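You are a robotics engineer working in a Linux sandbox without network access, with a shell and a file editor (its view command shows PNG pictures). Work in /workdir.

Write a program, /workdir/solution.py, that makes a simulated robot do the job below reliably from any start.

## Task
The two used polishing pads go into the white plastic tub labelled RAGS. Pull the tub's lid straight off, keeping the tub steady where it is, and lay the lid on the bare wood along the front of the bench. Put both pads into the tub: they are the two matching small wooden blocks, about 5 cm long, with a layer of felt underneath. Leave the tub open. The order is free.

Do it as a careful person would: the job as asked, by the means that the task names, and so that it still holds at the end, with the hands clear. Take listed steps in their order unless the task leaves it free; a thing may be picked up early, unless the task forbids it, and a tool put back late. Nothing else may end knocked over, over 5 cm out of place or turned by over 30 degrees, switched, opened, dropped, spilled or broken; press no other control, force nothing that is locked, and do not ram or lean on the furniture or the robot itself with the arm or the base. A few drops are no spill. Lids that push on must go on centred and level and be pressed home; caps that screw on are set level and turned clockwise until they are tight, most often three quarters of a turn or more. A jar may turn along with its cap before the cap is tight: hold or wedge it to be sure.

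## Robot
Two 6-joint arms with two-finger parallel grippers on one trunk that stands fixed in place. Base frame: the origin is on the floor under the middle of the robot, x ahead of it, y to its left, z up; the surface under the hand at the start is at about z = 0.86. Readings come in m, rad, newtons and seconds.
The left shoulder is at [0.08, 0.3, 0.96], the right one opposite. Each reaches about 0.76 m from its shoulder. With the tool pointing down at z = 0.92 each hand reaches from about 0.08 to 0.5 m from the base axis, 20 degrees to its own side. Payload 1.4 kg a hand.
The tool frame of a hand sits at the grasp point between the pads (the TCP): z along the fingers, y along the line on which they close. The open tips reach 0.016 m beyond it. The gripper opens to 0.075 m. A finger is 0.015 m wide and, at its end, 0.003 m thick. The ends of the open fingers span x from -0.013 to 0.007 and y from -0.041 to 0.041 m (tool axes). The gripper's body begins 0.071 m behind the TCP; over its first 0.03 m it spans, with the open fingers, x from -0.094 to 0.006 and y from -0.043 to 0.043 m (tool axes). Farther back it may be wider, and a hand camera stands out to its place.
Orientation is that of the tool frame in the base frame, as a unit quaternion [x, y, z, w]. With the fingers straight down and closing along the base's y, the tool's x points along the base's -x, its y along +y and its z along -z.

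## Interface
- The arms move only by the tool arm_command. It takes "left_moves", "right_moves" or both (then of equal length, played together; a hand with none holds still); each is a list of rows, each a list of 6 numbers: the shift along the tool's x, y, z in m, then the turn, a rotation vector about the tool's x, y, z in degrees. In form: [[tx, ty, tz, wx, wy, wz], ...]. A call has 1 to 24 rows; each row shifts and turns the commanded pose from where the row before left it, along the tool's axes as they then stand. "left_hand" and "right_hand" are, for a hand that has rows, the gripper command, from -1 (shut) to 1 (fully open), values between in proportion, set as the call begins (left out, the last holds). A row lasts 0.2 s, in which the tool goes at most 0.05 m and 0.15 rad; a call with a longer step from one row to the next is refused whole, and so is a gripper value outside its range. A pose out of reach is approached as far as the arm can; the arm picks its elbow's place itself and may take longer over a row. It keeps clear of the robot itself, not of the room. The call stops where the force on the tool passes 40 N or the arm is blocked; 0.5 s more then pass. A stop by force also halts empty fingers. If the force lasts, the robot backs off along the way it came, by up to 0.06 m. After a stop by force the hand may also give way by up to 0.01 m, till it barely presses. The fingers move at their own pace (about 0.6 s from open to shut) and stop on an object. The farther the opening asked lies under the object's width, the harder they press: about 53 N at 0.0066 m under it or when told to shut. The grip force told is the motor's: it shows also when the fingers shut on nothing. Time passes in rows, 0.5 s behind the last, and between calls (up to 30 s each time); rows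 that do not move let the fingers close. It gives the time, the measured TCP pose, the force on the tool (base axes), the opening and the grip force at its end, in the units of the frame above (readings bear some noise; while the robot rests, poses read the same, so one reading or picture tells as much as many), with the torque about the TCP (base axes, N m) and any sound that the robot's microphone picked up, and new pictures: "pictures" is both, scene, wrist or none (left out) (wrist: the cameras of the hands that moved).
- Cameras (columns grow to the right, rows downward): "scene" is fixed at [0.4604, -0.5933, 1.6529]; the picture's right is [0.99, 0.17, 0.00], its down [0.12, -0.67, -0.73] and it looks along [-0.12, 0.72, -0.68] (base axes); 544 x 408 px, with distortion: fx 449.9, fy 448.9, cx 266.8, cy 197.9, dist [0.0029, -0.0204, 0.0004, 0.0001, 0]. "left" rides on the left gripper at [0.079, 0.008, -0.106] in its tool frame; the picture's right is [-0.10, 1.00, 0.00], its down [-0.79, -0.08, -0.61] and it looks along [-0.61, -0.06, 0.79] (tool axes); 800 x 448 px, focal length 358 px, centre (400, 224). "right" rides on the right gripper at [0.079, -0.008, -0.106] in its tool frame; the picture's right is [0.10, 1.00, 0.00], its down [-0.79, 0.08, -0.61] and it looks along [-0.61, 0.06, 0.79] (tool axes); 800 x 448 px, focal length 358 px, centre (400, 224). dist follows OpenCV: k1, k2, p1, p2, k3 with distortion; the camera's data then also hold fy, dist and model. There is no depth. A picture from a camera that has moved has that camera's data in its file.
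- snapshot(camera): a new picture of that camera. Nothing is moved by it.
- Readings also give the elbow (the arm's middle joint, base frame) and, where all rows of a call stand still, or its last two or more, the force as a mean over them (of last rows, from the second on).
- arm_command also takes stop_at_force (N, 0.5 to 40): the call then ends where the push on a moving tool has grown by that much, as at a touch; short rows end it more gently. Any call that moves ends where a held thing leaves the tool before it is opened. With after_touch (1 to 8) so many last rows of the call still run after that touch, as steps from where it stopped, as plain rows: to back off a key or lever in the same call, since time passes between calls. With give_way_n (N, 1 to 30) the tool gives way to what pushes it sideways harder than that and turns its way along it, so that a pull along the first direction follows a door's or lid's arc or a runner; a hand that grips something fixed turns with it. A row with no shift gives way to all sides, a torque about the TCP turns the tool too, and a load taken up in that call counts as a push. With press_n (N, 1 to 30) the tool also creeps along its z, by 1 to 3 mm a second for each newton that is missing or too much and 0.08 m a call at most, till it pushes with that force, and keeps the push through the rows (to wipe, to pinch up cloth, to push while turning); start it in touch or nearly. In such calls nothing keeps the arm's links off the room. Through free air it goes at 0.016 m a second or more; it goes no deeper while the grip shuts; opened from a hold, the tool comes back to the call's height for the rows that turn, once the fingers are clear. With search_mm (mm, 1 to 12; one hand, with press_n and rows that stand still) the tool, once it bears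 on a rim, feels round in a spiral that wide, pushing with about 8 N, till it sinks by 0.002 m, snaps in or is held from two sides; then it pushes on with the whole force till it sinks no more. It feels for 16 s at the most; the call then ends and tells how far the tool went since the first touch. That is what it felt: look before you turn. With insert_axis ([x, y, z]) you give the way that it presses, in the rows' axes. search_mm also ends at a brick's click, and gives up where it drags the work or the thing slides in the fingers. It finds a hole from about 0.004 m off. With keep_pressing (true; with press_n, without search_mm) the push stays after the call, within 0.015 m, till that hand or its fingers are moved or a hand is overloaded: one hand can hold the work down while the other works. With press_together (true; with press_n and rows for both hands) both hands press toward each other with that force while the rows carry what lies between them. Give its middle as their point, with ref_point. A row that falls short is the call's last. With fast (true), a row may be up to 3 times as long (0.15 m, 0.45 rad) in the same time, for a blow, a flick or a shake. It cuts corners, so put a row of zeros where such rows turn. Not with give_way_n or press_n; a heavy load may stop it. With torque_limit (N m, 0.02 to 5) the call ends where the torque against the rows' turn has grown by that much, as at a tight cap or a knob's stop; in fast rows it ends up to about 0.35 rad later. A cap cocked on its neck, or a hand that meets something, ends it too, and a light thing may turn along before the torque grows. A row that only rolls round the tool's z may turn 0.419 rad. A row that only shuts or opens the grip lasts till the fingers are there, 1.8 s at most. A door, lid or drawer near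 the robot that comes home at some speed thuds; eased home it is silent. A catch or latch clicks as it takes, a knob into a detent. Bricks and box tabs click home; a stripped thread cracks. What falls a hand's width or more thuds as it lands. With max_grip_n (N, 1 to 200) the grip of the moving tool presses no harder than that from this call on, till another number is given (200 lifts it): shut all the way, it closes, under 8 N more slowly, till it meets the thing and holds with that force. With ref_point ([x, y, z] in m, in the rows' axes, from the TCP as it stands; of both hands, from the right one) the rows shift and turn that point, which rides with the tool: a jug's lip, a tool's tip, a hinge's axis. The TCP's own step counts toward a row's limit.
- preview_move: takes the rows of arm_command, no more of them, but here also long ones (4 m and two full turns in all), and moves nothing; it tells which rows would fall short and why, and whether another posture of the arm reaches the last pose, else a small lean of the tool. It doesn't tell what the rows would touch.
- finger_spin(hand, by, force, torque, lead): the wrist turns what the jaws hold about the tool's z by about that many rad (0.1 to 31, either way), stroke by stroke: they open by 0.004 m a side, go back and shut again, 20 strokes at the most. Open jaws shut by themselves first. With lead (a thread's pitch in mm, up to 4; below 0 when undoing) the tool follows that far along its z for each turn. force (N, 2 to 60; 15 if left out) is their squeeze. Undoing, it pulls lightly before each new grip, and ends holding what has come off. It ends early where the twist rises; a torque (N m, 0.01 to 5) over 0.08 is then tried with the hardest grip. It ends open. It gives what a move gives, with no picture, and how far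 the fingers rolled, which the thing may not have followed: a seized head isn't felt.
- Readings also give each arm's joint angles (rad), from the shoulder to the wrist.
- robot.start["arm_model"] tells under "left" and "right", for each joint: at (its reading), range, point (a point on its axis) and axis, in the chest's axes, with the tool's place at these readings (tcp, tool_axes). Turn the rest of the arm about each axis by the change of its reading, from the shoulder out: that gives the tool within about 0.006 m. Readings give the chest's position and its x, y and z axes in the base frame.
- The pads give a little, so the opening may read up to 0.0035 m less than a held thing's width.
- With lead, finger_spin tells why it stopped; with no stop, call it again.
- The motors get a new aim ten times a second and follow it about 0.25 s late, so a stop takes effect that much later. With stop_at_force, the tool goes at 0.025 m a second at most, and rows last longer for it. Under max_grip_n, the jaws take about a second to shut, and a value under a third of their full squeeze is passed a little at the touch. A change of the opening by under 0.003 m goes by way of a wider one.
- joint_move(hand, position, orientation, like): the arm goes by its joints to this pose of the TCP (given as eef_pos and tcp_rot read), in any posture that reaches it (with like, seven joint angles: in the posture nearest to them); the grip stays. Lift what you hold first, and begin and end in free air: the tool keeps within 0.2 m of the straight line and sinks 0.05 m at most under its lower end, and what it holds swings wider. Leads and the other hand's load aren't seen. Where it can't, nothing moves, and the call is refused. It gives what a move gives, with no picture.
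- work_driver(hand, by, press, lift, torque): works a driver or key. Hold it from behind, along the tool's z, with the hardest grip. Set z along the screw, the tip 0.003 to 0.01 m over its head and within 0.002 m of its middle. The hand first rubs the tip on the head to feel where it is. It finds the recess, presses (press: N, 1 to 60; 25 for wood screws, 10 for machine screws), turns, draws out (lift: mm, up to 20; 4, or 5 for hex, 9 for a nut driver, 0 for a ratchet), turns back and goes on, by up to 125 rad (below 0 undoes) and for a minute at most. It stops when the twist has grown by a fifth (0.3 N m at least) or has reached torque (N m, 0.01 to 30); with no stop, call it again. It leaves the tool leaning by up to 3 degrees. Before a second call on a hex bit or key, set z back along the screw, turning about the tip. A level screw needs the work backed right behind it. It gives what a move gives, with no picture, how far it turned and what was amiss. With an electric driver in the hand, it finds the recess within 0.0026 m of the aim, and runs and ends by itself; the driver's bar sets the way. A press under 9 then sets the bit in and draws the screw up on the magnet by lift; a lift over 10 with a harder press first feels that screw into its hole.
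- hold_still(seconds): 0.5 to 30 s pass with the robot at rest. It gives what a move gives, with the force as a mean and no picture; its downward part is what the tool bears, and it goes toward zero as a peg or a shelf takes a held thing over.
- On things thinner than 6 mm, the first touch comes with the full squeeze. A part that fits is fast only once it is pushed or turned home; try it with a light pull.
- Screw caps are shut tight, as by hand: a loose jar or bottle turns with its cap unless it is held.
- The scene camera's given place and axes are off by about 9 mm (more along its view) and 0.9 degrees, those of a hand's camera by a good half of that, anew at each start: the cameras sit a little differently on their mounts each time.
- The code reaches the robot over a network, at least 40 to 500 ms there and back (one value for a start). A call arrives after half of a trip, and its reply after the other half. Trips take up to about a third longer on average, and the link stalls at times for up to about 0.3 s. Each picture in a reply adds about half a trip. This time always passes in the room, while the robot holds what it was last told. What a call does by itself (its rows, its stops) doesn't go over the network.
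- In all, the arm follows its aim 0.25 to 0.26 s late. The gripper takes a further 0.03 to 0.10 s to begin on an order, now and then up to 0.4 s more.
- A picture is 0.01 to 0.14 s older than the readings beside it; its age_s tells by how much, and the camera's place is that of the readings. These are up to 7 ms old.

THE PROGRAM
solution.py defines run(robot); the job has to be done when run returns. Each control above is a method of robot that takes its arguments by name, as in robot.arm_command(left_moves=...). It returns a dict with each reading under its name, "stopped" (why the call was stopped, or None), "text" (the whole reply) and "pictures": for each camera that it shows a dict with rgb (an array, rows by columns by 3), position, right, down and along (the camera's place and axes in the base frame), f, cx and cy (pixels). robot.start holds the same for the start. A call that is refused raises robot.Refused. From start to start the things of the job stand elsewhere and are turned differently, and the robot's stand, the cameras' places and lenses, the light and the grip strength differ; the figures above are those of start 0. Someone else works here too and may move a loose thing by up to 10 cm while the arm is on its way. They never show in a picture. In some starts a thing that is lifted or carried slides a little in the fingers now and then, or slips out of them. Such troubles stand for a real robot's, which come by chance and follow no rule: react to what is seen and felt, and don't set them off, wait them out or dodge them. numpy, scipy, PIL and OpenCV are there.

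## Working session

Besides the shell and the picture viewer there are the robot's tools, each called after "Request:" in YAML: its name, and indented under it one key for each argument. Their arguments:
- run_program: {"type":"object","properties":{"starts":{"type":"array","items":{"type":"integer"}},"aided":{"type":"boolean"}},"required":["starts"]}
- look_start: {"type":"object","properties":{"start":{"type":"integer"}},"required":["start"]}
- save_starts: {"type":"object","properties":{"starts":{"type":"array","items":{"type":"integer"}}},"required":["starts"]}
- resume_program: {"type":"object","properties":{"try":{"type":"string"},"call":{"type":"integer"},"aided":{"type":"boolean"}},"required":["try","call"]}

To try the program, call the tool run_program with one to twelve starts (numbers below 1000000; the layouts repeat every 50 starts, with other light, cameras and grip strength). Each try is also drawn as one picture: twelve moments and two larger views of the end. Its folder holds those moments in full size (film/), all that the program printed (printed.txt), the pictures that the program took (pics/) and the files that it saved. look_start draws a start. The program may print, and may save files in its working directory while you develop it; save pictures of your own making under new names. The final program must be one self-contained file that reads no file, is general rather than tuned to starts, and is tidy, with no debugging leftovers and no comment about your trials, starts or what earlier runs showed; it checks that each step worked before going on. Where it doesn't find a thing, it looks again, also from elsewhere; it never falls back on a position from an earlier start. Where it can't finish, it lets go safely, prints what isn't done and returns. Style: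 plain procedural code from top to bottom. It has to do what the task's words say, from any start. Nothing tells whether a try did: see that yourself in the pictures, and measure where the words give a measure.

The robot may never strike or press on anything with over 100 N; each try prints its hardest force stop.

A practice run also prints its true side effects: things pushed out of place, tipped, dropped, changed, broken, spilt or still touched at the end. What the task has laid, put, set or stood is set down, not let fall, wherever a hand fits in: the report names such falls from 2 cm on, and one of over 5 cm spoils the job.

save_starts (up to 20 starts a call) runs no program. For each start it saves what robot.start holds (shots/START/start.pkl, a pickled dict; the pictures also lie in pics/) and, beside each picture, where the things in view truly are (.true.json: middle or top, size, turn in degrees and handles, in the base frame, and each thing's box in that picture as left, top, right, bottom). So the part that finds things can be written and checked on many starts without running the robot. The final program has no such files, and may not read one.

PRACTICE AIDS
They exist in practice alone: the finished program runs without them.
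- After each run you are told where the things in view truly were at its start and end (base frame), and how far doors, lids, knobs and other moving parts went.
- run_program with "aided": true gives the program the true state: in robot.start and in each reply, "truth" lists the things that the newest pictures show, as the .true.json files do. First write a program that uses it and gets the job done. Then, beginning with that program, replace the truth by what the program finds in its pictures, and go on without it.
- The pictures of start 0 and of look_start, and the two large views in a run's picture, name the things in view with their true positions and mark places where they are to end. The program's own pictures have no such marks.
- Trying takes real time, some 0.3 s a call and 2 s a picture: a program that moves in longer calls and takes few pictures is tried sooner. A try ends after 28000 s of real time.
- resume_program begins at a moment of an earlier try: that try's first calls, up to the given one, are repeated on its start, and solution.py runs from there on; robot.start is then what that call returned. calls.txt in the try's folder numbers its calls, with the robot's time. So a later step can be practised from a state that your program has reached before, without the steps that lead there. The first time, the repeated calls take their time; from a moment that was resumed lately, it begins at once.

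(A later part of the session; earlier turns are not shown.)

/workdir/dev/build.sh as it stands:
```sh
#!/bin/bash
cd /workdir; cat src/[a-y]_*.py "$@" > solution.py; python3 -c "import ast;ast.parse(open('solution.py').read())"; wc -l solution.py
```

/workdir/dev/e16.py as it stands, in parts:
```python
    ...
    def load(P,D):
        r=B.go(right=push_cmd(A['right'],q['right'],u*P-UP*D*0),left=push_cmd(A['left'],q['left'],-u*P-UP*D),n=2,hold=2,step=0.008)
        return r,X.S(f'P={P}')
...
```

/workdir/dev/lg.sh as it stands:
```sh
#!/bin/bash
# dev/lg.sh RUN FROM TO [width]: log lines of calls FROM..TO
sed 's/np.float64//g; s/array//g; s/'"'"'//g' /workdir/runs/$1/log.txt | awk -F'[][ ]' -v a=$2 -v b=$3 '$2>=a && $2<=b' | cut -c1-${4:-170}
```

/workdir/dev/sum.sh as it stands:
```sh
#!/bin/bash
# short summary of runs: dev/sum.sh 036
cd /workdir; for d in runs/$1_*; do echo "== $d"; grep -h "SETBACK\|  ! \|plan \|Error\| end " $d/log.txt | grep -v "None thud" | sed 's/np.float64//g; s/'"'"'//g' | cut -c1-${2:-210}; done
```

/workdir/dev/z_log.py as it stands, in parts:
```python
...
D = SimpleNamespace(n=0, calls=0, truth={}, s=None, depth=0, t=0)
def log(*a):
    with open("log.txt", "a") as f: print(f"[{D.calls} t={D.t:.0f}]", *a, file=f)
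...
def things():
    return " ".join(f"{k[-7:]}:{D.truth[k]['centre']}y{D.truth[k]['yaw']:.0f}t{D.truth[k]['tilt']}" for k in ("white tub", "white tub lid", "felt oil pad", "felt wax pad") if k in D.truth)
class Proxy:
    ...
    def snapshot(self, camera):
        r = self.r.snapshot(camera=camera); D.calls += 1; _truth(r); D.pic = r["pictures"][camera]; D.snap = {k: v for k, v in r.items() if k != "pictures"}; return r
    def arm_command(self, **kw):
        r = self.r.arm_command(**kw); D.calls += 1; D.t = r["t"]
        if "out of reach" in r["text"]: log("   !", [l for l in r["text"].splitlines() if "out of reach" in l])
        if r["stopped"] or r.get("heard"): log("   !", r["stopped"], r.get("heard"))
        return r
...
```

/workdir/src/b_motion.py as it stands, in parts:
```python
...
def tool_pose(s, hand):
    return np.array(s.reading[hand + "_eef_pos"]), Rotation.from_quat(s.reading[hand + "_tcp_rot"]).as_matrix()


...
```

Request:
run_program:
  starts: [24,8]
  aided: true

```text
start 24: the program ran to its end; ended at 218 s after 129 calls; force stops 0; side effects: none; picture: runs/056_start24/film.png
truly, at the start (base frame, m): white tub middle [0.525, 0.17, 0.935], turned -139.0 degrees; bench front strip top [0.505, -0.6, 0.86], turned -90.0 degrees; felt oil pad middle [0.58, -0.203, 0.874], turned 86.0 degrees; felt wax pad middle [0.469, -0.132, 0.874], turned 104.0 degrees; white tub lid middle [0.525, 0.17, 1.014], turned -139.0 degrees; guitar bridge middle [0.695, -0.165, 0.869], turned -10.0 degrees; green buffing compound bar middle [0.753, -0.218, 0.871], turned -84.0 degrees; pickup screw middle [0.688, -0.065, 0.869], turned -77.0 degrees; pickup screw middle [0.699, -0.068, 0.869], turned -109.0 degrees; steel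 screw dish middle [0.695, -0.065, 0.872], turned -90.0 degrees; practice fingerboard middle [0.745, 0.515, 0.875], turned -90.0 degrees; old toothbrush middle [0.765, -0.07, 0.871], turned -88.0 degrees
truly, at the end (base frame, m): white tub middle [0.528, 0.176, 0.935], turned -138.0 degrees; bench front strip top [0.505, -0.6, 0.86], turned -90.0 degrees; felt oil pad middle [0.506, 0.157, 0.88], turned 60.0 degrees; felt wax pad middle [0.554, 0.191, 0.88], turned 13.0 degrees; white tub lid middle [0.5, -0.331, 0.863], turned 170.0 degrees
truly, parts that move: A tuning key turns from 0 (shut) to 360 (open) degrees: -0 at the start, -0 to -0 on the way, -0 at the end; D tuning key turns from 0 (shut) to 360 (open) degrees: -0 at the start, -0 to -0 on the way, -0 at the end; first new fret slides from 0 (shut) to 2 (open) mm: 0 at the start, 0 to 0 on the way, 0 at the end; low E tuning key turns from 0 (shut) to 360 (open) degrees: -0 at the start, -0 to -0 on the way, -0 at the end; pickup selector switch turns from -22 (shut) to 22 (open) degrees: -0 at the start, -0 to -0 on the way, -0 at the end; bass thumbwheel turns from 0 (shut) to 360 (open) degrees: 0 at the start, 0 to 0 on the way, 0 at the end

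start 8: the program ran to its end; ended at 270 s after 157 calls; force stops 0; side effects: none; picture: runs/056_start8/film.png
truly, at the start (base frame, m): white tub middle [0.539, 0.138, 0.935], turned -141.0 degrees; felt oil pad middle [0.551, -0.169, 0.874], turned -137.0 degrees; felt wax pad middle [0.477, -0.147, 0.874], turned 161.0 degrees; white tub lid middle [0.539, 0.138, 1.014], turned -141.0 degrees; oil dish middle [0.695, 0.23, 0.874], turned -90.0 degrees; sanding block middle [0.715, 0.32, 0.878], turned -2.0 degrees; guitar bridge middle [0.695, -0.165, 0.869], turned -10.0 degrees; bone nut blank middle [0.735, 0.145, 0.866], turned -82.0 degrees; steel screw dish middle [0.695, -0.065, 0.872], turned -90.0 degrees; practice fingerboard middle [0.745, 0.515, 0.875], turned -90.0 degrees; D tuning key middle [0.799, 0.215, 0.905], turned to -0.0 degrees (shut 0.0, open 360.0); fret hammer middle [0.775, 0.425, 0.87], turned 0.0 degrees; A tuning key middle [0.799, 0.18, 0.914], turned to -0.0 degrees (shut 0.0, open 360.0); low E tuning key middle [0.799, 0.145, 0.922], turned to -0.0 degrees (shut 0.0, open 360.0); old toothbrush middle [0.765, -0.07, 0.871], turned -88.0 degrees
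truly, at the end (base frame, m): white tub middle [0.542, 0.139, 0.935], turned -137.0 degrees; bench front strip top [0.505, -0.6, 0.86], turned -90.0 degrees; white tub lid middle [0.506, -0.322, 0.863], turned 162.0 degrees
truly, parts that move: D tuning key turns from 0 (shut) to 360 (open) degrees: -0 at the start, -0 to -0 on the way, -0 at the end; A tuning key turns from 0 (shut) to 360 (open) degrees: -0 at the start, -0 to -0 on the way, -0 at the end; low E tuning key turns from 0 (shut) to 360 (open) degrees: -0 at the start, -0 to -0 on the way, -0 at the end; first new fret slides from 0 (shut) to 2 (open) mm: 0 at the start, 0 to 0 on the way, 0 at the end; second new fret slides from 0 (shut) to 2 (open) mm: 0 at the start, 0 to 0 on the way, 0 at the end; third new fret slides from 0 (shut) to 2 (open) mm: 0 at the start, 0 to 0 on the way, 0 at the end; high E tuning key turns from 0 (shut) to 360 (open) degrees: 0 at the start, 0 to 0 on the way, 0 at the end; B tuning key turns from 0 (shut) to 360 (open) degrees: 0 at the start, 0 to 0 on the way, 0 at the end
Setback: the fingers are sliding on the tub's walls.
Setback: the right camera does not show the pad where it was expected.
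```

```bash
cd /workdir; dev/sum.sh 056; dev/lg.sh 056_start8 0 50 220; dev/lg.sh 056_start24 9 45 200
```

```text
== runs/056_start24
[8 t=12]   plan 2.81 right {right: (41, skew, 0, pitch, -0.06, roll, 1, shift, 0.0, half, 0.064), left: (-139, skew, 73, pitch, 0.2, roll, -1, shift, -0.0, half, 0.064)}
[39 t=64]    ! None pop
[129 t=218] end ite tub:[0.528, 0.176, 0.935]y-138t0 tub lid:[0.5, -0.331, 0.863]y170t0 oil pad:[0.506, 0.157, 0.88]y60t90 wax pad:[0.554, 0.191, 0.88]y13t90
== runs/056_start8
[7 t=11]   plan 1.67 left {left: (-52, skew, 5, pitch, -0.06, roll, -1, shift, 0.014, half, 0.047), right: (128, skew, -48, pitch, -0.0, roll, 1, shift, -0.014, half, 0.047)}
[37 t=64]   SETBACK in loosen_lid the fingers are sliding on the tubs walls
[45 t=80]   plan 1.70 right {right: (43, skew, 0, pitch, -0.06, roll, 1, shift, 0.0, half, 0.064), left: (-137, skew, 65, pitch, 0.3, roll, -1, shift, -0.0, half, 0.064)}
[63 t=116]    ! None pop
[109 t=184]   SETBACK in pick_pad the right camera does not show the pad where it was expected
[157 t=270] end ite tub:[0.542, 0.139, 0.935]y-137t0 tub lid:[0.506, -0.322, 0.863]y162t0 oil pad:[0.532, 0.148, 0.89]y-34t90 wax pad:[0.522, 0.125, 0.89]y68t90
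[1 t=0]   v01 search shut_tub_edges [0.63, 0.34, 0.29] [0.545 0.129 0.658]
[2 t=2] look_for_tub
[5 t=7]   v02 search shut_tub_edges [0.64, 0.28, 0.28] [0.545 0.129 0.659]
[5 t=7] look_over_bench
[7 t=11]   v03 sight right shut_tub_edges score 0.55 h 0.234 at [0.542 0.142 0.677] vs truth [3. 4.] -0deg dz 15.5 tilt 2.6 (1.4s)
[7 t=11]   v03 pads 2: 0.48[  3. -13.   3.] 0.42[  5. -15.   2.] 0.29[ 10. -15.   8.] 0.25[  2. -28.  86.]
[7 t=11]   plan 1.67 left {left: (-52, skew, 5, pitch, -0.06, roll, -1, shift, 0.014, half, 0.047), right: (128, skew, -48, pitch, -0.0, roll, 1, shift, -0.014, half, 0.047)}
[7 t=11] brace_tub
[10 t=23]   v04 sight left shut_tub_edges score 0.46 h 0.139 at [0.539 0.133 0.696] vs truth [-0. -5.] 1deg dz -2.4 tilt 3.6 (2.7s)
[11 t=23]   v05 sight right shut_tub_edges score 0.66 h 0.123 at [0.541 0.132 0.706] vs truth [ 2. -6.] 1deg dz 3.7 tilt 1.9 (2.7s)
[13 t=32]   settle 2 {left: ([-0., -1.,  0.]), right: ([ 2., -1.,  0.])}
[14 t=32]   v06 sight left shut_tub_edges score 0.49 h 0.138 at [0.539 0.133 0.691] vs truth [ 0. -5.] 1deg dz -3.9 tilt 4.1 (0.6s)
[15 t=32]   v07 sight right shut_tub_edges score 0.67 h 0.129 at [0.542 0.132 0.712] vs truth [ 3. -6.] 2deg dz 2.3 tilt 2.0 (0.6s)
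[16 t=32]   after brace_tub ite tub:[0.539, 0.138, 0.935]y-141t0 tub lid:[0.539, 0.138, 1.014]y-141t0 oil pad:[0.551, -0.169, 0.874]y-137t0 wax pad:[0.477, -0.147, 0.874]y161t0 w [0.0034, 0.0047]
[16 t=32] loosen_lid
[19 t=39]   settle 3 {left: ([ 0., -0.,  1.]), right: ([-1.,  1.,  0.])}
[20 t=40]   settle 1 {left: ([-1.,  1., -0.]), right: ([ 0., -0.,  1.])}
[21 t=42]   press {left: ([-0. , -0.6,  0.4]), right: ([-3.3,  1.6, -6.3])} {left: ([-2.,  3., -1.]), right: ([ 6., -2.,  0.])}
[22 t=43]   press {left: ([-0.7, -1.6,  0.4]), right: ([-4.7,  2.9, -8.9])} {left: ([-3.,  5., -2.]), right: ([-1., -7.,  1.])}
[23 t=44]   grip left 0.011 -> 0.0112 0.1 true tcp [0.514 0.192 1.002]
[24 t=45]   grip left 0.015 -> 0.0146 0.0 true tcp [0.514 0.192 1.001]
[25 t=46]   grip left 0.02 -> 0.0192 0.0 true tcp [0.513 0.192 1.001]
[26 t=48]   press {left: ([-1.4, -1.3,  2.2]), right: ([-1.8,  1.9, -8.5])} {left: ([-1.,  1.,  1.]), right: ([ 2., -1., -0.])}
[27 t=50]   press {left: ([-1.1, -0.3,  1.9]), right: ([ 0.5, -0.3, -5.4])} {left: ([-0.,  0.,  1.]), right: ([ 5.,  3., -2.])}
[29 t=52]   grip left 0.004 -> 0.0031 0.0 true tcp [0.511 0.199 0.997]
[32 t=56]   settle 3 {left: ([-0., -0., -0.]), right: ([ 2., -1.,  5.])}
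[34 t=58]   settle 2 {left: ([ 1.,  0., -0.]), right: ([ 2., -0., -5.])}
[35 t=60]   press {left: ([-0.6, -0.7, -0.2]), right: ([-1.5,  1.4, -1.1])} {left: ([-4.,  2., -1.]), right: ([9., 0., 1.])}
[36 t=62]   press {left: ([-1. , -2. ,  0.1]), right: ([ -5.1,   2.9, -11.1])} {left: ([-5.,  7., -2.]), right: ([ 8., -6.,  1.])}
[37 t=64]   press {left: ([-1.4, -0.2, -0.1]), right: ([ 0.4, -0.7, -8.5])} {left: ([-2.,  0.,  0.]), right: ([-2.,  0., -1.])}
[37 t=64]   SETBACK in loosen_lid the fingers are sliding on the tubs walls
[38 t=64]   after loosen_lid ite tub:[0.542, 0.136, 0.935]y-137t0 tub lid:[0.542, 0.136, 1.014]y-137t0 oil pad:[0.551, -0.169, 0.874]y-137t0 wax pad:[0.477, -0.147, 0.874]y161t0 w [0.0031, 0.0047]
[38 t=64] look_for_tub
[43 t=77]   v08 search shut_tub_edges [0.61, 0.31, 0.28] [0.543 0.131 0.745]
[43 t=77] look_over_bench
[45 t=80]   v09 sight right shut_tub_edges score 0.54 h 0.233 at [0.547 0.139 0.736] vs truth [5. 3.] -1deg dz 16.1 tilt 2.9 (1.4s)
[45 t=80]   v09 pads 2: 0.50[  7. -12.   1.] 0.47[  6. -11.   3.] 0.33[  9. -13.  -9.] 0.19[  7. -27.  68.]
[45 t=80]   plan 1.70 right {right: (43, skew, 0, pitch, -0.06, roll, 1, shift, 0.0, half, 0.064), left: (-137, skew, 65, pitch, 0.3, roll, -1, shift, -0.0, half, 0.064)}
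[45 t=80] brace_tub
[49 t=92]   v10 sight left shut_tub_edges score 0.62 h 0.138 at [0.536 0.131 0.746] vs truth [-6. -5.] -0deg dz -2.5 tilt 4.8 (2.3s)
[50 t=92]   v11 sight right shut_tub_edges score 0.58 h 0.133 at [0.549 0.144 0.796] vs truth [7. 8.] 3deg dz 6.6 tilt 1.7 (2.5s)
[11 t=23]   v04 sight left shut_tub_edges score 0.52 h 0.130 at [0.531 0.167 0.721] vs truth [ 6. -3.] 0deg dz -4.3 tilt 2.4 (2.2s)
[12 t=23]   v05 sight right shut_tub_edges score 0.56 h 0.138 at [0.518 0.171 0.719] vs truth [-7.  1.] 0deg dz -20.1 tilt 4.1 (2.8s)
[13 t=31]   settle 1 {right: ([-0., -0., -1.]), left: ([ 0., -0.,  1.])}
[14 t=31]   v06 sight left shut_tub_edges score 0.51 h 0.141 at [0.533 0.166 0.747] vs truth [ 8. -4.] 2deg dz 2.6 tilt 2.3 (0.6s)
[15 t=31]   v07 sight right shut_tub_edges score 0.56 h 0.136 at [0.516 0.17  0.724] vs truth [-9. -0.] 0deg dz -21.5 tilt 4.5 (0.6s)
[16 t=31]   after brace_tub ite tub:[0.525, 0.17, 0.935]y-139t0 tub lid:[0.525, 0.17, 1.014]y-139t0 oil pad:[0.58, -0.203, 0.874]y86t0 wax pad:[0.469, -0.132, 0.874]y104t0 w [0.0042, 0.0033]
[16 t=31] loosen_lid
[19 t=38]   settle 3 {right: ([-0.,  1.,  2.]), left: ([ 1., -1., -1.])}
[21 t=41]   settle 2 {right: ([-2.,  1.,  7.]), left: ([3., 4., 1.])}
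[22 t=43]   press {left: ([-0.7,  0.5, -1.5]), right: ([ 1.5, -1.5,  1. ])} {left: ([1., 2., 1.]), right: ([-2., -2., -0.])}
[23 t=44]   press {left: ([-1.4, -0.2, -3.3]), right: ([ 2.5, -2.1,  0.8])} {left: ([2., 3., 0.]), right: ([-5., -5.,  1.])}
[24 t=45]   grip right 0.011 -> 0.0114 0.1 true tcp [0.466 0.114 1.005]
[25 t=46]   grip right 0.015 -> 0.0154 0.3 true tcp [0.466 0.114 1.005]
[26 t=47]   grip right 0.02 -> 0.0205 0.1 true tcp [0.466 0.114 1.004]
[27 t=49]   press {left: ([-1.2, -0.1, -5.1]), right: ([ 0.8, -0.3, -0.8])} {left: ([1., 1., 1.]), right: ([-1., -2.,  0.])}
[28 t=51]   press {left: ([-0.5,  0.9, -3.9]), right: ([ 0.1,  0.1, -0.6])} {left: ([-3., -1., -1.]), right: ([-1., -0.,  1.])}
[30 t=53]   grip right 0.004 -> 0.0051 0.1 true tcp [0.46  0.113 0.999]
[33 t=56]   settle 3 {right: ([-0., -0., -0.]), left: ([-0., -2., -0.])}
[35 t=58]   settle 2 {right: ([ 0.,  0., -3.]), left: ([ 1.,  2., -0.])}
[36 t=60]   press {left: ([-2.5, -2.6, -2. ]), right: ([ 0.5, -0.5,  0.2])} {left: ([4., 2., 1.]), right: ([-3., -2.,  0.])}
[37 t=62]   press {left: ([-4.5, -3.8, -4.3]), right: ([ 1.2, -1.1, -0.1])} {left: ([7., 7., 1.]), right: ([-7., -8.,  0.])}
[38 t=63]   grip right 0.011 -> 0.0108 0.0 true tcp [0.467 0.114 0.998]
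[39 t=64]    ! None pop
[39 t=64]   grip right 0.015 -> 0.0145 0.1 true tcp [0.467 0.114 0.999]
[40 t=65]   grip right 0.022 -> 0.0213 0.0 true tcp [0.467 0.113 1.002]
[41 t=67]   press {left: ([-1.7, -1.8, -5. ]), right: ([ 0.2, -0.9,  6.4])} {left: ([-2.,  0.,  0.]), right: ([-2., -1., -1.])}
[42 t=69]   press {left: ([-0.3, -0.2, -2.9]), right: ([-0.8, -0.4,  6.4])} {left: ([-2., -1., -1.]), right: ([ 1.,  0., -0.])}
[43 t=69]   after loosen_lid ite tub:[0.525, 0.173, 0.935]y-137t0 tub lid:[0.525, 0.173, 1.018]y-137t3 oil pad:[0.58, -0.203, 0.874]y86t0 wax pad:[0.469, -0.132, 0.874]y104t0 w [0.0042, 0.0216]
[44 t=70]   grip right 0.004 -> 0.0033 0.0 true tcp [0.465 0.115 1.001]
[45 t=71] pinch_lid
```

Request:
run_program:
  starts: [50,51,54,63,64,65]
  aided: true

```text
start 50: the program ran to its end; ended at 218 s after 111 calls; force stops 0; side effects: none; picture: runs/057_start50/film.png
truly, at the start (base frame, m): white tub middle [0.524, 0.17, 0.935], turned -88.0 degrees; bench front strip top [0.505, -0.6, 0.86], turned -90.0 degrees; felt oil pad middle [0.523, -0.16, 0.874], turned 135.0 degrees; felt wax pad middle [0.426, -0.061, 0.874], turned 110.0 degrees; white tub lid middle [0.524, 0.17, 1.014], turned -88.0 degrees; guitar bridge middle [0.695, -0.165, 0.869], turned -10.0 degrees; pickup selector switch middle [0.75, -0.334, 0.967], turned to -0.0 degrees (shut -22.0, open 22.0); green buffing compound bar middle [0.753, -0.218, 0.871], turned -84.0 degrees; steel screw dish middle [0.695, -0.065, 0.872], turned -90.0 degrees; practice fingerboard middle [0.745, 0.515, 0.875], turned -90.0 degrees; old toothbrush middle [0.765, -0.07, 0.871], turned -88.0 degrees
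truly, at the end (base frame, m): white tub middle [0.526, 0.172, 0.935], turned -89.0 degrees; bench front strip top [0.505, -0.6, 0.86], turned -90.0 degrees; felt oil pad middle [0.515, 0.206, 0.89], turned -114.0 degrees; felt wax pad middle [0.542, 0.159, 0.878], turned 84.0 degrees; white tub lid middle [0.51, -0.322, 0.863], turned 178.0 degrees
truly, parts that move: pickup selector switch turns from -22 (shut) to 22 (open) degrees: -0 at the start, -0 to -0 on the way, -0 at the end; low E tuning key turns from 0 (shut) to 360 (open) degrees: -0 at the start, -0 to -0 on the way, -0 at the end; A tuning key turns from 0 (shut) to 360 (open) degrees: -0 at the start, -0 to -0 on the way, -0 at the end; D tuning key turns from 0 (shut) to 360 (open) degrees: -0 at the start, -0 to -0 on the way, -0 at the end; first new fret slides from 0 (shut) to 2 (open) mm: 0 at the start, 0 to 0 on the way, 0 at the end; second new fret slides from 0 (shut) to 2 (open) mm: 0 at the start, 0 to 0 on the way, 0 at the end; third new fret slides from 0 (shut) to 2 (open) mm: 0 at the start, 0 to 0 on the way, 0 at the end

start 51: the program ran to its end; ended at 225 s after 131 calls; force stops 0; side effects: none; picture: runs/057_start51/film.png
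truly, at the start (base frame, m): white tub middle [0.504, 0.07, 0.935], turned -154.0 degrees; felt oil pad middle [0.55, -0.181, 0.874], turned -114.0 degrees; felt wax pad middle [0.471, -0.132, 0.874], turned 111.0 degrees; white tub lid middle [0.504, 0.07, 1.014], turned -154.0 degrees; oil dish middle [0.695, 0.23, 0.874], turned -90.0 degrees; sanding block middle [0.715, 0.32, 0.878], turned -2.0 degrees; guitar bridge middle [0.695, -0.165, 0.869], turned -10.0 degrees; green buffing compound bar middle [0.753, -0.218, 0.871], turned -84.0 degrees; bone nut blank middle [0.735, 0.145, 0.866], turned -82.0 degrees; steel screw dish middle [0.695, -0.065, 0.872], turned -90.0 degrees; practice fingerboard middle [0.745, 0.515, 0.875], turned -90.0 degrees; D tuning key middle [0.799, 0.215, 0.905], turned to -0.0 degrees (shut 0.0, open 360.0); A tuning key middle [0.799, 0.18, 0.914], turned to -0.0 degrees (shut 0.0, open 360.0); low E tuning key middle [0.799, 0.145, 0.922], turned to -0.0 degrees (shut 0.0, open 360.0); old toothbrush middle [0.765, -0.07, 0.871], turned -88.0 degrees
truly, at the end (base frame, m): white tub middle [0.506, 0.069, 0.935], turned -153.0 degrees; bench front strip top [0.505, -0.6, 0.86], turned -90.0 degrees; white tub lid middle [0.508, 0.276, 0.863], turned -88.0 degrees
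truly, parts that move: D tuning key turns from 0 (shut) to 360 (open) degrees: -0 at the start, -0 to -0 on the way, -0 at the end; A tuning key turns from 0 (shut) to 360 (open) degrees: -0 at the start, -0 to -0 on the way, -0 at the end; low E tuning key turns from 0 (shut) to 360 (open) degrees: -0 at the start, -0 to -0 on the way, -0 at the end; first new fret slides from 0 (shut) to 2 (open) mm: 0 at the start, 0 to 0 on the way, 0 at the end; second new fret slides from 0 (shut) to 2 (open) mm: 0 at the start, 0 to 0 on the way, 0 at the end; pickup selector switch turns from -22 (shut) to 22 (open) degrees: -0 at the start, -0 to -0 on the way, -0 at the end; bass thumbwheel turns from 0 (shut) to 360 (open) degrees: 0 at the start, 0 to 0 on the way, 0 at the end
Setback: the right camera does not show the pad where it was expected.

start 54: the program ran to its end; ended at 238 s after 129 calls; force stops 0; side effects: none; picture: runs/057_start54/film.png
truly, at the start (base frame, m): white tub middle [0.532, 0.184, 0.935], turned 119.0 degrees; felt oil pad middle [0.561, -0.25, 0.874], turned 160.0 degrees; felt wax pad middle [0.434, -0.09, 0.874], turned -7.0 degrees; white tub lid middle [0.532, 0.184, 1.014], turned 119.0 degrees; guitar bridge middle [0.695, -0.215, 0.869], turned -10.0 degrees; pickup screw middle [0.688, -0.115, 0.869], turned -77.0 degrees; steel screw dish middle [0.695, -0.115, 0.872], turned -90.0 degrees; pickup screw middle [0.699, -0.118, 0.869], turned -109.0 degrees; green buffing compound bar middle [0.753, -0.268, 0.871], turned -84.0 degrees; practice fingerboard middle [0.745, 0.465, 0.875], turned -90.0 degrees; old toothbrush middle [0.765, -0.12, 0.871], turned -88.0 degrees
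truly, at the end (base frame, m): white tub middle [0.535, 0.182, 0.935], turned 120.0 degrees; bench front strip top [0.505, -0.65, 0.86], turned -90.0 degrees; felt oil pad middle [0.542, 0.174, 0.88], turned -98.0 degrees; felt wax pad middle [0.513, 0.2, 0.878], turned -103.0 degrees; white tub lid middle [0.507, -0.397, 0.863], turned 1.0 degrees; first new fret middle [0.667, 0.465, 0.894], slid to 0.0 (shut 0.0, open 0.002)
truly, parts that move: low E tuning key turns from 0 (shut) to 360 (open) degrees: -0 at the start, -0 to -0 on the way, -0 at the end; A tuning key turns from 0 (shut) to 360 (open) degrees: -0 at the start, -0 to -0 on the way, -0 at the end; D tuning key turns from 0 (shut) to 360 (open) degrees: -0 at the start, -0 to -0 on the way, -0 at the end; pickup selector switch turns from -22 (shut) to 22 (open) degrees: -0 at the start, -0 to -0 on the way, -0 at the end; first new fret slides from 0 (shut) to 2 (open) mm: 0 at the start, 0 to 0 on the way, 0 at the end; second new fret slides from 0 (shut) to 2 (open) mm: 0 at the start, 0 to 0 on the way, 0 at the end; third new fret slides from 0 (shut) to 2 (open) mm: 0 at the start, 0 to 0 on the way, 0 at the end
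Setback: the left camera does not show the pad where it was expected.

start 63: the program ran to its end; ended at 231 s after 108 calls; force stops 0; side effects: none; picture: runs/057_start63/film.png
truly, at the start (base frame, m): white tub middle [0.54, 0.072, 0.935], turned -164.0 degrees; felt oil pad middle [0.586, -0.053, 0.874], turned -115.0 degrees; felt wax pad middle [0.45, -0.045, 0.874], turned 23.0 degrees; white tub lid middle [0.54, 0.072, 1.014], turned -164.0 degrees; oil dish middle [0.695, 0.23, 0.874], turned -90.0 degrees; sanding block middle [0.715, 0.32, 0.878], turned -2.0 degrees; guitar bridge middle [0.695, -0.165, 0.869], turned -10.0 degrees; pickup selector switch middle [0.75, -0.334, 0.967], turned to -0.0 degrees (shut -22.0, open 22.0); green buffing compound bar middle [0.753, -0.218, 0.871], turned -84.0 degrees; bone nut blank middle [0.735, 0.145, 0.866], turned -82.0 degrees; steel screw dish middle [0.695, -0.065, 0.872], turned -90.0 degrees; practice fingerboard middle [0.745, 0.515, 0.875], turned -90.0 degrees; D tuning key middle [0.799, 0.215, 0.905], turned to -0.0 degrees (shut 0.0, open 360.0); fret hammer middle [0.775, 0.425, 0.87], turned 0.0 degrees; A tuning key middle [0.799, 0.18, 0.914], turned to -0.0 degrees (shut 0.0, open 360.0); low E tuning key middle [0.799, 0.145, 0.922], turned to -0.0 degrees (shut 0.0, open 360.0)
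truly, at the end (base frame, m): white tub middle [0.542, 0.07, 0.935], turned -163.0 degrees; bench front strip top [0.505, -0.6, 0.86], turned -90.0 degrees; felt wax pad middle [0.534, 0.087, 0.906], turned 2.0 degrees; white tub lid middle [0.507, 0.26, 0.863], turned -86.0 degrees
truly, parts that move: pickup selector switch turns from -22 (shut) to 22 (open) degrees: -0 at the start, -0 to -0 on the way, -0 at the end; D tuning key turns from 0 (shut) to 360 (open) degrees: -0 at the start, -0 to -0 on the way, -0 at the end; A tuning key turns from 0 (shut) to 360 (open) degrees: -0 at the start, -0 to -0 on the way, -0 at the end; low E tuning key turns from 0 (shut) to 360 (open) degrees: -0 at the start, -0 to -0 on the way, -0 at the end; first new fret slides from 0 (shut) to 2 (open) mm: 0 at the start, 0 to 0 on the way, 0 at the end; second new fret slides from 0 (shut) to 2 (open) mm: 0 at the start, 0 to 0 on the way, 0 at the end

start 64: the program ran to its end; ended at 202 s after 114 calls; force stops 0; side effects: none; picture: runs/057_start64/film.png
truly, at the start (base frame, m): white tub middle [0.609, 0.063, 0.935], turned -11.0 degrees; bench front strip top [0.605, -0.55, 0.86], turned -90.0 degrees; felt oil pad middle [0.685, -0.065, 0.874], turned -164.0 degrees; felt wax pad middle [0.549, -0.109, 0.874], turned -127.0 degrees; white tub lid middle [0.609, 0.063, 1.014], turned -11.0 degrees; oil dish middle [0.795, 0.28, 0.874], turned -90.0 degrees; sanding block middle [0.815, 0.37, 0.878], turned -2.0 degrees; guitar bridge middle [0.795, -0.115, 0.869], turned -10.0 degrees; bone nut blank middle [0.835, 0.195, 0.866], turned -82.0 degrees
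truly, at the end (base frame, m): white tub middle [0.615, 0.072, 0.935], turned -13.0 degrees; bench front strip top [0.605, -0.55, 0.86], turned -90.0 degrees; white tub lid middle [0.615, -0.281, 0.863], turned -90.0 degrees
truly, parts that move: low E tuning key turns from 0 (shut) to 360 (open) degrees: -0 at the start, -0 to -0 on the way, -0 at the end; D tuning key turns from 0 (shut) to 360 (open) degrees: -0 at the start, -0 to -0 on the way, -0 at the end; A tuning key turns from 0 (shut) to 360 (open) degrees: -0 at the start, -0 to -0 on the way, -0 at the end; high E tuning key turns from 0 (shut) to 360 (open) degrees: 0 at the start, 0 to 0 on the way, 0 at the end; pickup selector switch turns from -22 (shut) to 22 (open) degrees: -0 at the start, -0 to -0 on the way, -0 at the end; B tuning key turns from 0 (shut) to 360 (open) degrees: 0 at the start, 0 to 0 on the way, 0 at the end

start 65: the program ran to its end; ended at 210 s after 112 calls; force stops 0; side effects: none; picture: runs/057_start65/film.png
truly, at the start (base frame, m): white tub middle [0.452, -0.003, 0.935], turned -33.0 degrees; felt oil pad middle [0.422, -0.263, 0.874], turned 90.0 degrees; felt wax pad middle [0.414, -0.135, 0.874], turned 145.0 degrees; sanding block middle [0.665, 0.27, 0.878], turned -2.0 degrees; oil dish middle [0.645, 0.18, 0.874], turned -90.0 degrees; white tub lid middle [0.452, -0.003, 1.014], turned -33.0 degrees; practice fingerboard middle [0.695, 0.465, 0.875], turned -90.0 degrees; guitar bridge middle [0.645, -0.215, 0.869], turned -10.0 degrees; bone nut blank middle [0.685, 0.095, 0.866], turned -82.0 degrees; fret hammer middle [0.725, 0.375, 0.87], turned 0.0 degrees; D tuning key middle [0.749, 0.165, 0.905], turned to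 -0.0 degrees (shut 0.0, open 360.0); steel screw dish middle [0.645, -0.115, 0.872], turned -90.0 degrees; A tuning key middle [0.749, 0.13, 0.914], turned to -0.0 degrees (shut 0.0, open 360.0); low E tuning key middle [0.749, 0.095, 0.922], turned to -0.0 degrees (shut 0.0, open 360.0)
truly, at the end (base frame, m): white tub middle [0.455, 0.002, 0.935], turned -33.0 degrees; bench front strip top [0.455, -0.65, 0.86], turned -90.0 degrees; felt wax pad middle [0.446, 0.031, 0.89], turned -92.0 degrees; white tub lid middle [0.46, 0.328, 0.863], turned -53.0 degrees; first new fret middle [0.617, 0.465, 0.894], slid to 0.0 (shut 0.0, open 0.002); second new fret middle [0.651, 0.465, 0.894], slid to 0.0 (shut 0.0, open 0.002)
truly, parts that move: D tuning key turns from 0 (shut) to 360 (open) degrees: -0 at the start, -0 to -0 on the way, -0 at the end; A tuning key turns from 0 (shut) to 360 (open) degrees: -0 at the start, -0 to -0 on the way, -0 at the end; low E tuning key turns from 0 (shut) to 360 (open) degrees: -0 at the start, -0 to -0 on the way, -0 at the end; first new fret slides from 0 (shut) to 2 (open) mm: 0 at the start, 0 to 0 on the way, 0 at the end; second new fret slides from 0 (shut) to 2 (open) mm: 0 at the start, 0 to 0 on the way, 0 at the end; pickup selector switch turns from -22 (shut) to 22 (open) degrees: -0 at the start, -0 to -0 on the way, -0 at the end; high E tuning key turns from 0 (shut) to 360 (open) degrees: 0 at the start, 0 to 0 on the way, 0 at the end; B tuning key turns from 0 (shut) to 360 (open) degrees: 0 at the start, 0 to 0 on the way, 0 at the end
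```

```bash
cd /workdir && dev/sum.sh 057 230; for d in runs/057_*; do grep -h "after draw_lid\|after lift_lid" $d/log.txt | sed 's/oil pad.*w \[/w [/' | cut -c1-170; done
```

```text
== runs/057_start50
[8 t=13]   plan 0.16 right {right: (93, skew, 0, pitch, -0.06, roll, 1, shift, 0.0, half, 0.064), left: (-87, skew, 29, pitch, 0.2, roll, -1, shift, -0.0, half, 0.064)}
[24 t=49]    ! None pop
[111 t=218] end ite tub:[0.526, 0.172, 0.935]y-89t0 tub lid:[0.51, -0.322, 0.863]y178t0 oil pad:[0.515, 0.206, 0.89]y-114t90 wax pad:[0.542, 0.159, 0.878]y84t180
== runs/057_start51
[7 t=11]   plan 1.60 left {left: (-65, skew, 10, pitch, -0.06, roll, -1, shift, 0.028, half, 0.047), right: (115, skew, -30, pitch, -0.0, roll, 1, shift, -0.028, half, 0.047)}
[35 t=61]    ! None pop
[80 t=130]   SETBACK in pick_pad the right camera does not show the pad where it was expected
[131 t=225] end ite tub:[0.506, 0.069, 0.935]y-153t0 tub lid:[0.508, 0.276, 0.863]y-88t0 oil pad:[0.542, 0.068, 0.89]y-68t90 wax pad:[0.486, 0.078, 0.88]y-168t90
== runs/057_start54
[10 t=17]   plan 2.72 right {right: (118, skew, -25, pitch, -0.06, roll, -1, shift, 0.011, half, 0.064), left: (-62, skew, 18, pitch, -0.0, roll, -1, shift, -0.011, half, 0.064)}
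[29 t=54]    ! None pop
[77 t=135]   SETBACK in pick_pad the left camera does not show the pad where it was expected
[129 t=238] end ite tub:[0.535, 0.182, 0.935]y120t0 tub lid:[0.507, -0.397, 0.863]y1t0 oil pad:[0.542, 0.174, 0.88]y-98t90 wax pad:[0.513, 0.2, 0.878]y-103t0
== runs/057_start63
[7 t=13]   plan 0.55 left {left: (-77, skew, 10, pitch, -0.06, roll, -1, shift, 0.014, half, 0.047), right: (103, skew, -24, pitch, -0.0, roll, 1, shift, -0.014, half, 0.047)}
[22 t=51]    ! None pop
[108 t=230] end ite tub:[0.542, 0.07, 0.935]y-163t0 tub lid:[0.507, 0.26, 0.863]y-86t0 oil pad:[0.55, 0.076, 0.878]y175t0 wax pad:[0.534, 0.087, 0.906]y2t0
== runs/057_start64
[9 t=16]   plan 0.09 right {right: (79, skew, 0, pitch, -0.06, roll, 1, shift, 0.0, half, 0.047), left: (-101, skew, 36, pitch, -0.0, roll, -1, shift, -0.0, half, 0.047)}
[28 t=53]    ! None pop
[114 t=202] end ite tub:[0.615, 0.072, 0.935]y-13t0 tub lid:[0.615, -0.281, 0.863]y-90t0 oil pad:[0.633, 0.051, 0.89]y-26t90 wax pad:[0.6, 0.095, 0.878]y165t0
== runs/057_start65
[7 t=11]   plan 3.05 right {right: (57, skew, 0, pitch, -0.06, roll, 1, shift, -0.028, half, 0.047), left: (-123, skew, 35, pitch, 0.2, roll, -1, shift, 0.028, half, 0.047)}
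[23 t=44]    ! None pop
[112 t=210] end ite tub:[0.455, 0.002, 0.935]y-33t0 tub lid:[0.46, 0.328, 0.863]y-53t0 oil pad:[0.455, -0.011, 0.878]y-26t0 wax pad:[0.446, 0.031, 0.89]y-92t90
[43 t=76]   after draw_lid ite tub:[0.527, 0.174, 0.935]y-88t0 tub lid:[0.526, 0.154, 1.014]y-88t0 w [0.0039, 0.0263]
[53 t=90]   after lift_lid ite tub:[0.527, 0.173, 0.935]y-88t0 tub lid:[0.526, 0.155, 1.052]y-88t1 w [0.0039, 0.006]
[52 t=82]   after draw_lid ite tub:[0.505, 0.068, 0.935]y-154t0 tub lid:[0.494, 0.087, 1.014]y-153t0 w [0.0262, 0.004]
[63 t=94]   after lift_lid ite tub:[0.505, 0.069, 0.935]y-154t0 tub lid:[0.496, 0.087, 1.048]y-153t0 w [0.0059, 0.004]
[47 t=78]   after draw_lid ite tub:[0.534, 0.183, 0.935]y119t0 tub lid:[0.544, 0.166, 1.014]y119t0 w [0.004, 0.0261]
[58 t=92]   after lift_lid ite tub:[0.534, 0.183, 0.935]y119t0 tub lid:[0.543, 0.168, 1.054]y119t0 w [0.004, 0.0061]
[41 t=79]   after draw_lid ite tub:[0.542, 0.069, 0.935]y-163t0 tub lid:[0.536, 0.088, 1.014]y-164t0 w [0.0262, 0.0042]
[51 t=94]   after lift_lid ite tub:[0.542, 0.07, 0.935]y-163t0 tub lid:[0.536, 0.088, 1.054]y-164t1 w [0.0061, 0.0042]
[46 t=76]   after draw_lid ite tub:[0.614, 0.067, 0.935]y-10t0 tub lid:[0.608, 0.049, 1.014]y-10t0 w [0.0032, 0.0257]
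[55 t=87]   after lift_lid ite tub:[0.613, 0.066, 0.935]y-10t0 tub lid:[0.609, 0.049, 1.048]y-10t2 w [0.0032, 0.0061]
[41 t=66]   after draw_lid ite tub:[0.456, 0.002, 0.935]y-33t0 tub lid:[0.443, -0.012, 1.014]y-31t1 w [0.0035, 0.0261]
[52 t=79]   after lift_lid ite tub:[0.456, 0.001, 0.935]y-33t0 tub lid:[0.443, -0.011, 1.052]y-31t2 w [0.0035, 0.0059]
```

```bash
cd /workdir && cat > dev/t53.py <<'E'
import glob,pickle,numpy as np,cv2,sys
from PIL import Image
ims=[]
for f in sorted(glob.glob('runs/05[0-7]_*/v*.pkl')+glob.glob('runs/049_*/v*.pkl')):
    d=pickle.load(open(f,'rb'))
    if d['stage']=='stow_pad':
        im=d['pic']['rgb'][90:300,270:530].copy()
        im=cv2.resize(im,(156,126),interpolation=cv2.INTER_AREA)
        im=np.clip(im*(110/max(np.percentile(im,70),40)),0,255).astype(np.uint8)
        cv2.putText(im,f[5:-4].replace('_start',' '),(2,10),0,0.35,(255,255,0));ims.append(im)
print(len(ims));cols=9
W=np.zeros((126*((len(ims)+cols-1)//cols),156*cols,3),np.uint8)
for k,i in enumerate(ims): W[126*(k//cols):126*(k//cols+1),156*(k%cols):156*(k%cols+1)]=i
Image.fromarray(W).save('m.png')
E
python3 dev/t53.py
```

```text
54
```

View /workdir/m.png

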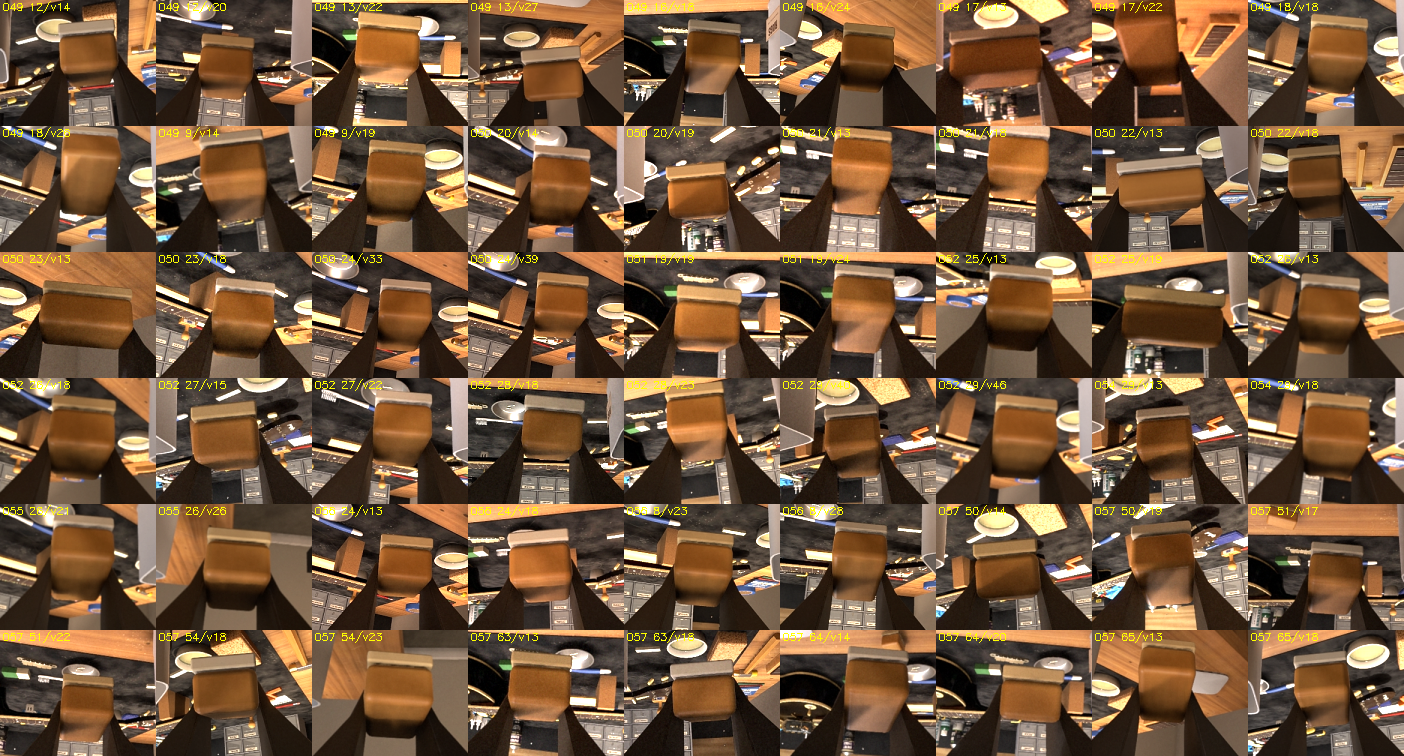

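```bash
cd /workdir && cat > dev/z_drop.py <<'E'

DROPS = {"lid": 1, "pad": 2}
_play2 = play
RNG = np.random.default_rng()
def play(s, paths, rest=1, openings=None, **k):
    h = s.held and s.held.hand
    if h in paths and DROPS[s.held.name] and D.stage in ("lay_lid", "stow_pad") and len(paths[h][0]) > 5 and not k:
        DROPS[s.held.name] -= 1
        n = int(RNG.integers(2, len(paths[h][0]) - 1))
        p, R = paths[h]
        _play2(s, {h: (p[:n], R[:n])}, 0)
        s.robot.arm_command(**{h + "_moves": [[0.0] * 6] * 3, h + "_hand": 0.6})
        log("  ! INJECTED DROP", s.held.name, n, len(p), tool_pose(s, h)[0])
        _play2(s, {h: (p[n:], R[n:])}, rest, {h: 0})
        s.robot.snapshot(camera="scene"); log("  ! dropped", things())
    else:
        _play2(s, paths, rest, openings, **k)
E
dev/build.sh dev/z_log.py dev/z_drop.py
```

```text
1647 solution.py
```

Request:
run_program:
  starts: [57]
  aided: true

```text
start 57: the program ran to its end; ended at 335 s after 158 calls; force stops 0; side effects: wax pad on the floor; wax pad was dropped, not set down; rag tub/cap was dropped, not set down; oil pad was dropped, not set down; picture: runs/058_start57/film.png
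truly, at the start (base frame, m): white tub middle [0.546, 0.117, 0.935], turned -87.0 degrees; felt oil pad middle [0.556, -0.212, 0.874], turned -128.0 degrees; felt wax pad middle [0.402, -0.102, 0.874], turned -49.0 degrees; white tub lid middle [0.546, 0.117, 1.014], turned -87.0 degrees; guitar bridge middle [0.695, -0.215, 0.869], turned -10.0 degrees; sanding block middle [0.715, 0.27, 0.878], turned -2.0 degrees; oil dish middle [0.695, 0.18, 0.874], turned -90.0 degrees; steel screw dish middle [0.695, -0.115, 0.872], turned -90.0 degrees; green buffing compound bar middle [0.753, -0.268, 0.871], turned -84.0 degrees; practice fingerboard middle [0.745, 0.465, 0.875], turned -90.0 degrees; bone nut blank middle [0.735, 0.095, 0.866], turned -82.0 degrees; fret hammer middle [0.775, 0.375, 0.87], turned 0.0 degrees; old toothbrush middle [0.765, -0.12, 0.871], turned -88.0 degrees; D tuning key middle [0.799, 0.165, 0.905], turned to -0.0 degrees (shut 0.0, open 360.0); A tuning key middle [0.799, 0.13, 0.914], turned to -0.0 degrees (shut 0.0, open 360.0)
truly, at the end (base frame, m): white tub middle [0.546, 0.117, 0.935], turned -89.0 degrees; bench front strip top [0.505, -0.65, 0.86], turned -90.0 degrees; felt oil pad middle [0.048, -0.201, 0.06], turned -70.0 degrees
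truly, parts that move: D tuning key turns from 0 (shut) to 360 (open) degrees: -0 at the start, -0 to -0 on the way, -0 at the end; A tuning key turns from 0 (shut) to 360 (open) degrees: -0 at the start, -0 to -0 on the way, -0 at the end; low E tuning key turns from 0 (shut) to 360 (open) degrees: -0 at the start, -0 to -0 on the way, -0 at the end; high E tuning key turns from 0 (shut) to 360 (open) degrees: 0 at the start, 0 to 0 on the way, 0 at the end; G tuning key turns from 0 (shut) to 360 (open) degrees: 0 at the start, 0 to 0 on the way, 0 at the end; B tuning key turns from 0 (shut) to 360 (open) degrees: 0 at the start, 0 to 0 on the way, 0 at the end; first new fret slides from 0 (shut) to 2 (open) mm: 0 at the start, 0 to 0 on the way, 0 at the end
Setback: the lid has slipped out of the right hand.
Setback: the pad has slipped out of the left hand.
Setback: stopped in row 1 (left hand): the held thing left the tool; the commanded pose is now the measured one.
Setback: the pad has slipped out of the left hand.
Setback: stopped in row 1 (left hand): the held thing left the tool; the commanded pose is now the measured one.
Setback: the pad has slipped out of the right hand.
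Setback: the pad has slipped out of the right hand.
Not done: 2 of the two pads did not get into the tub.
```

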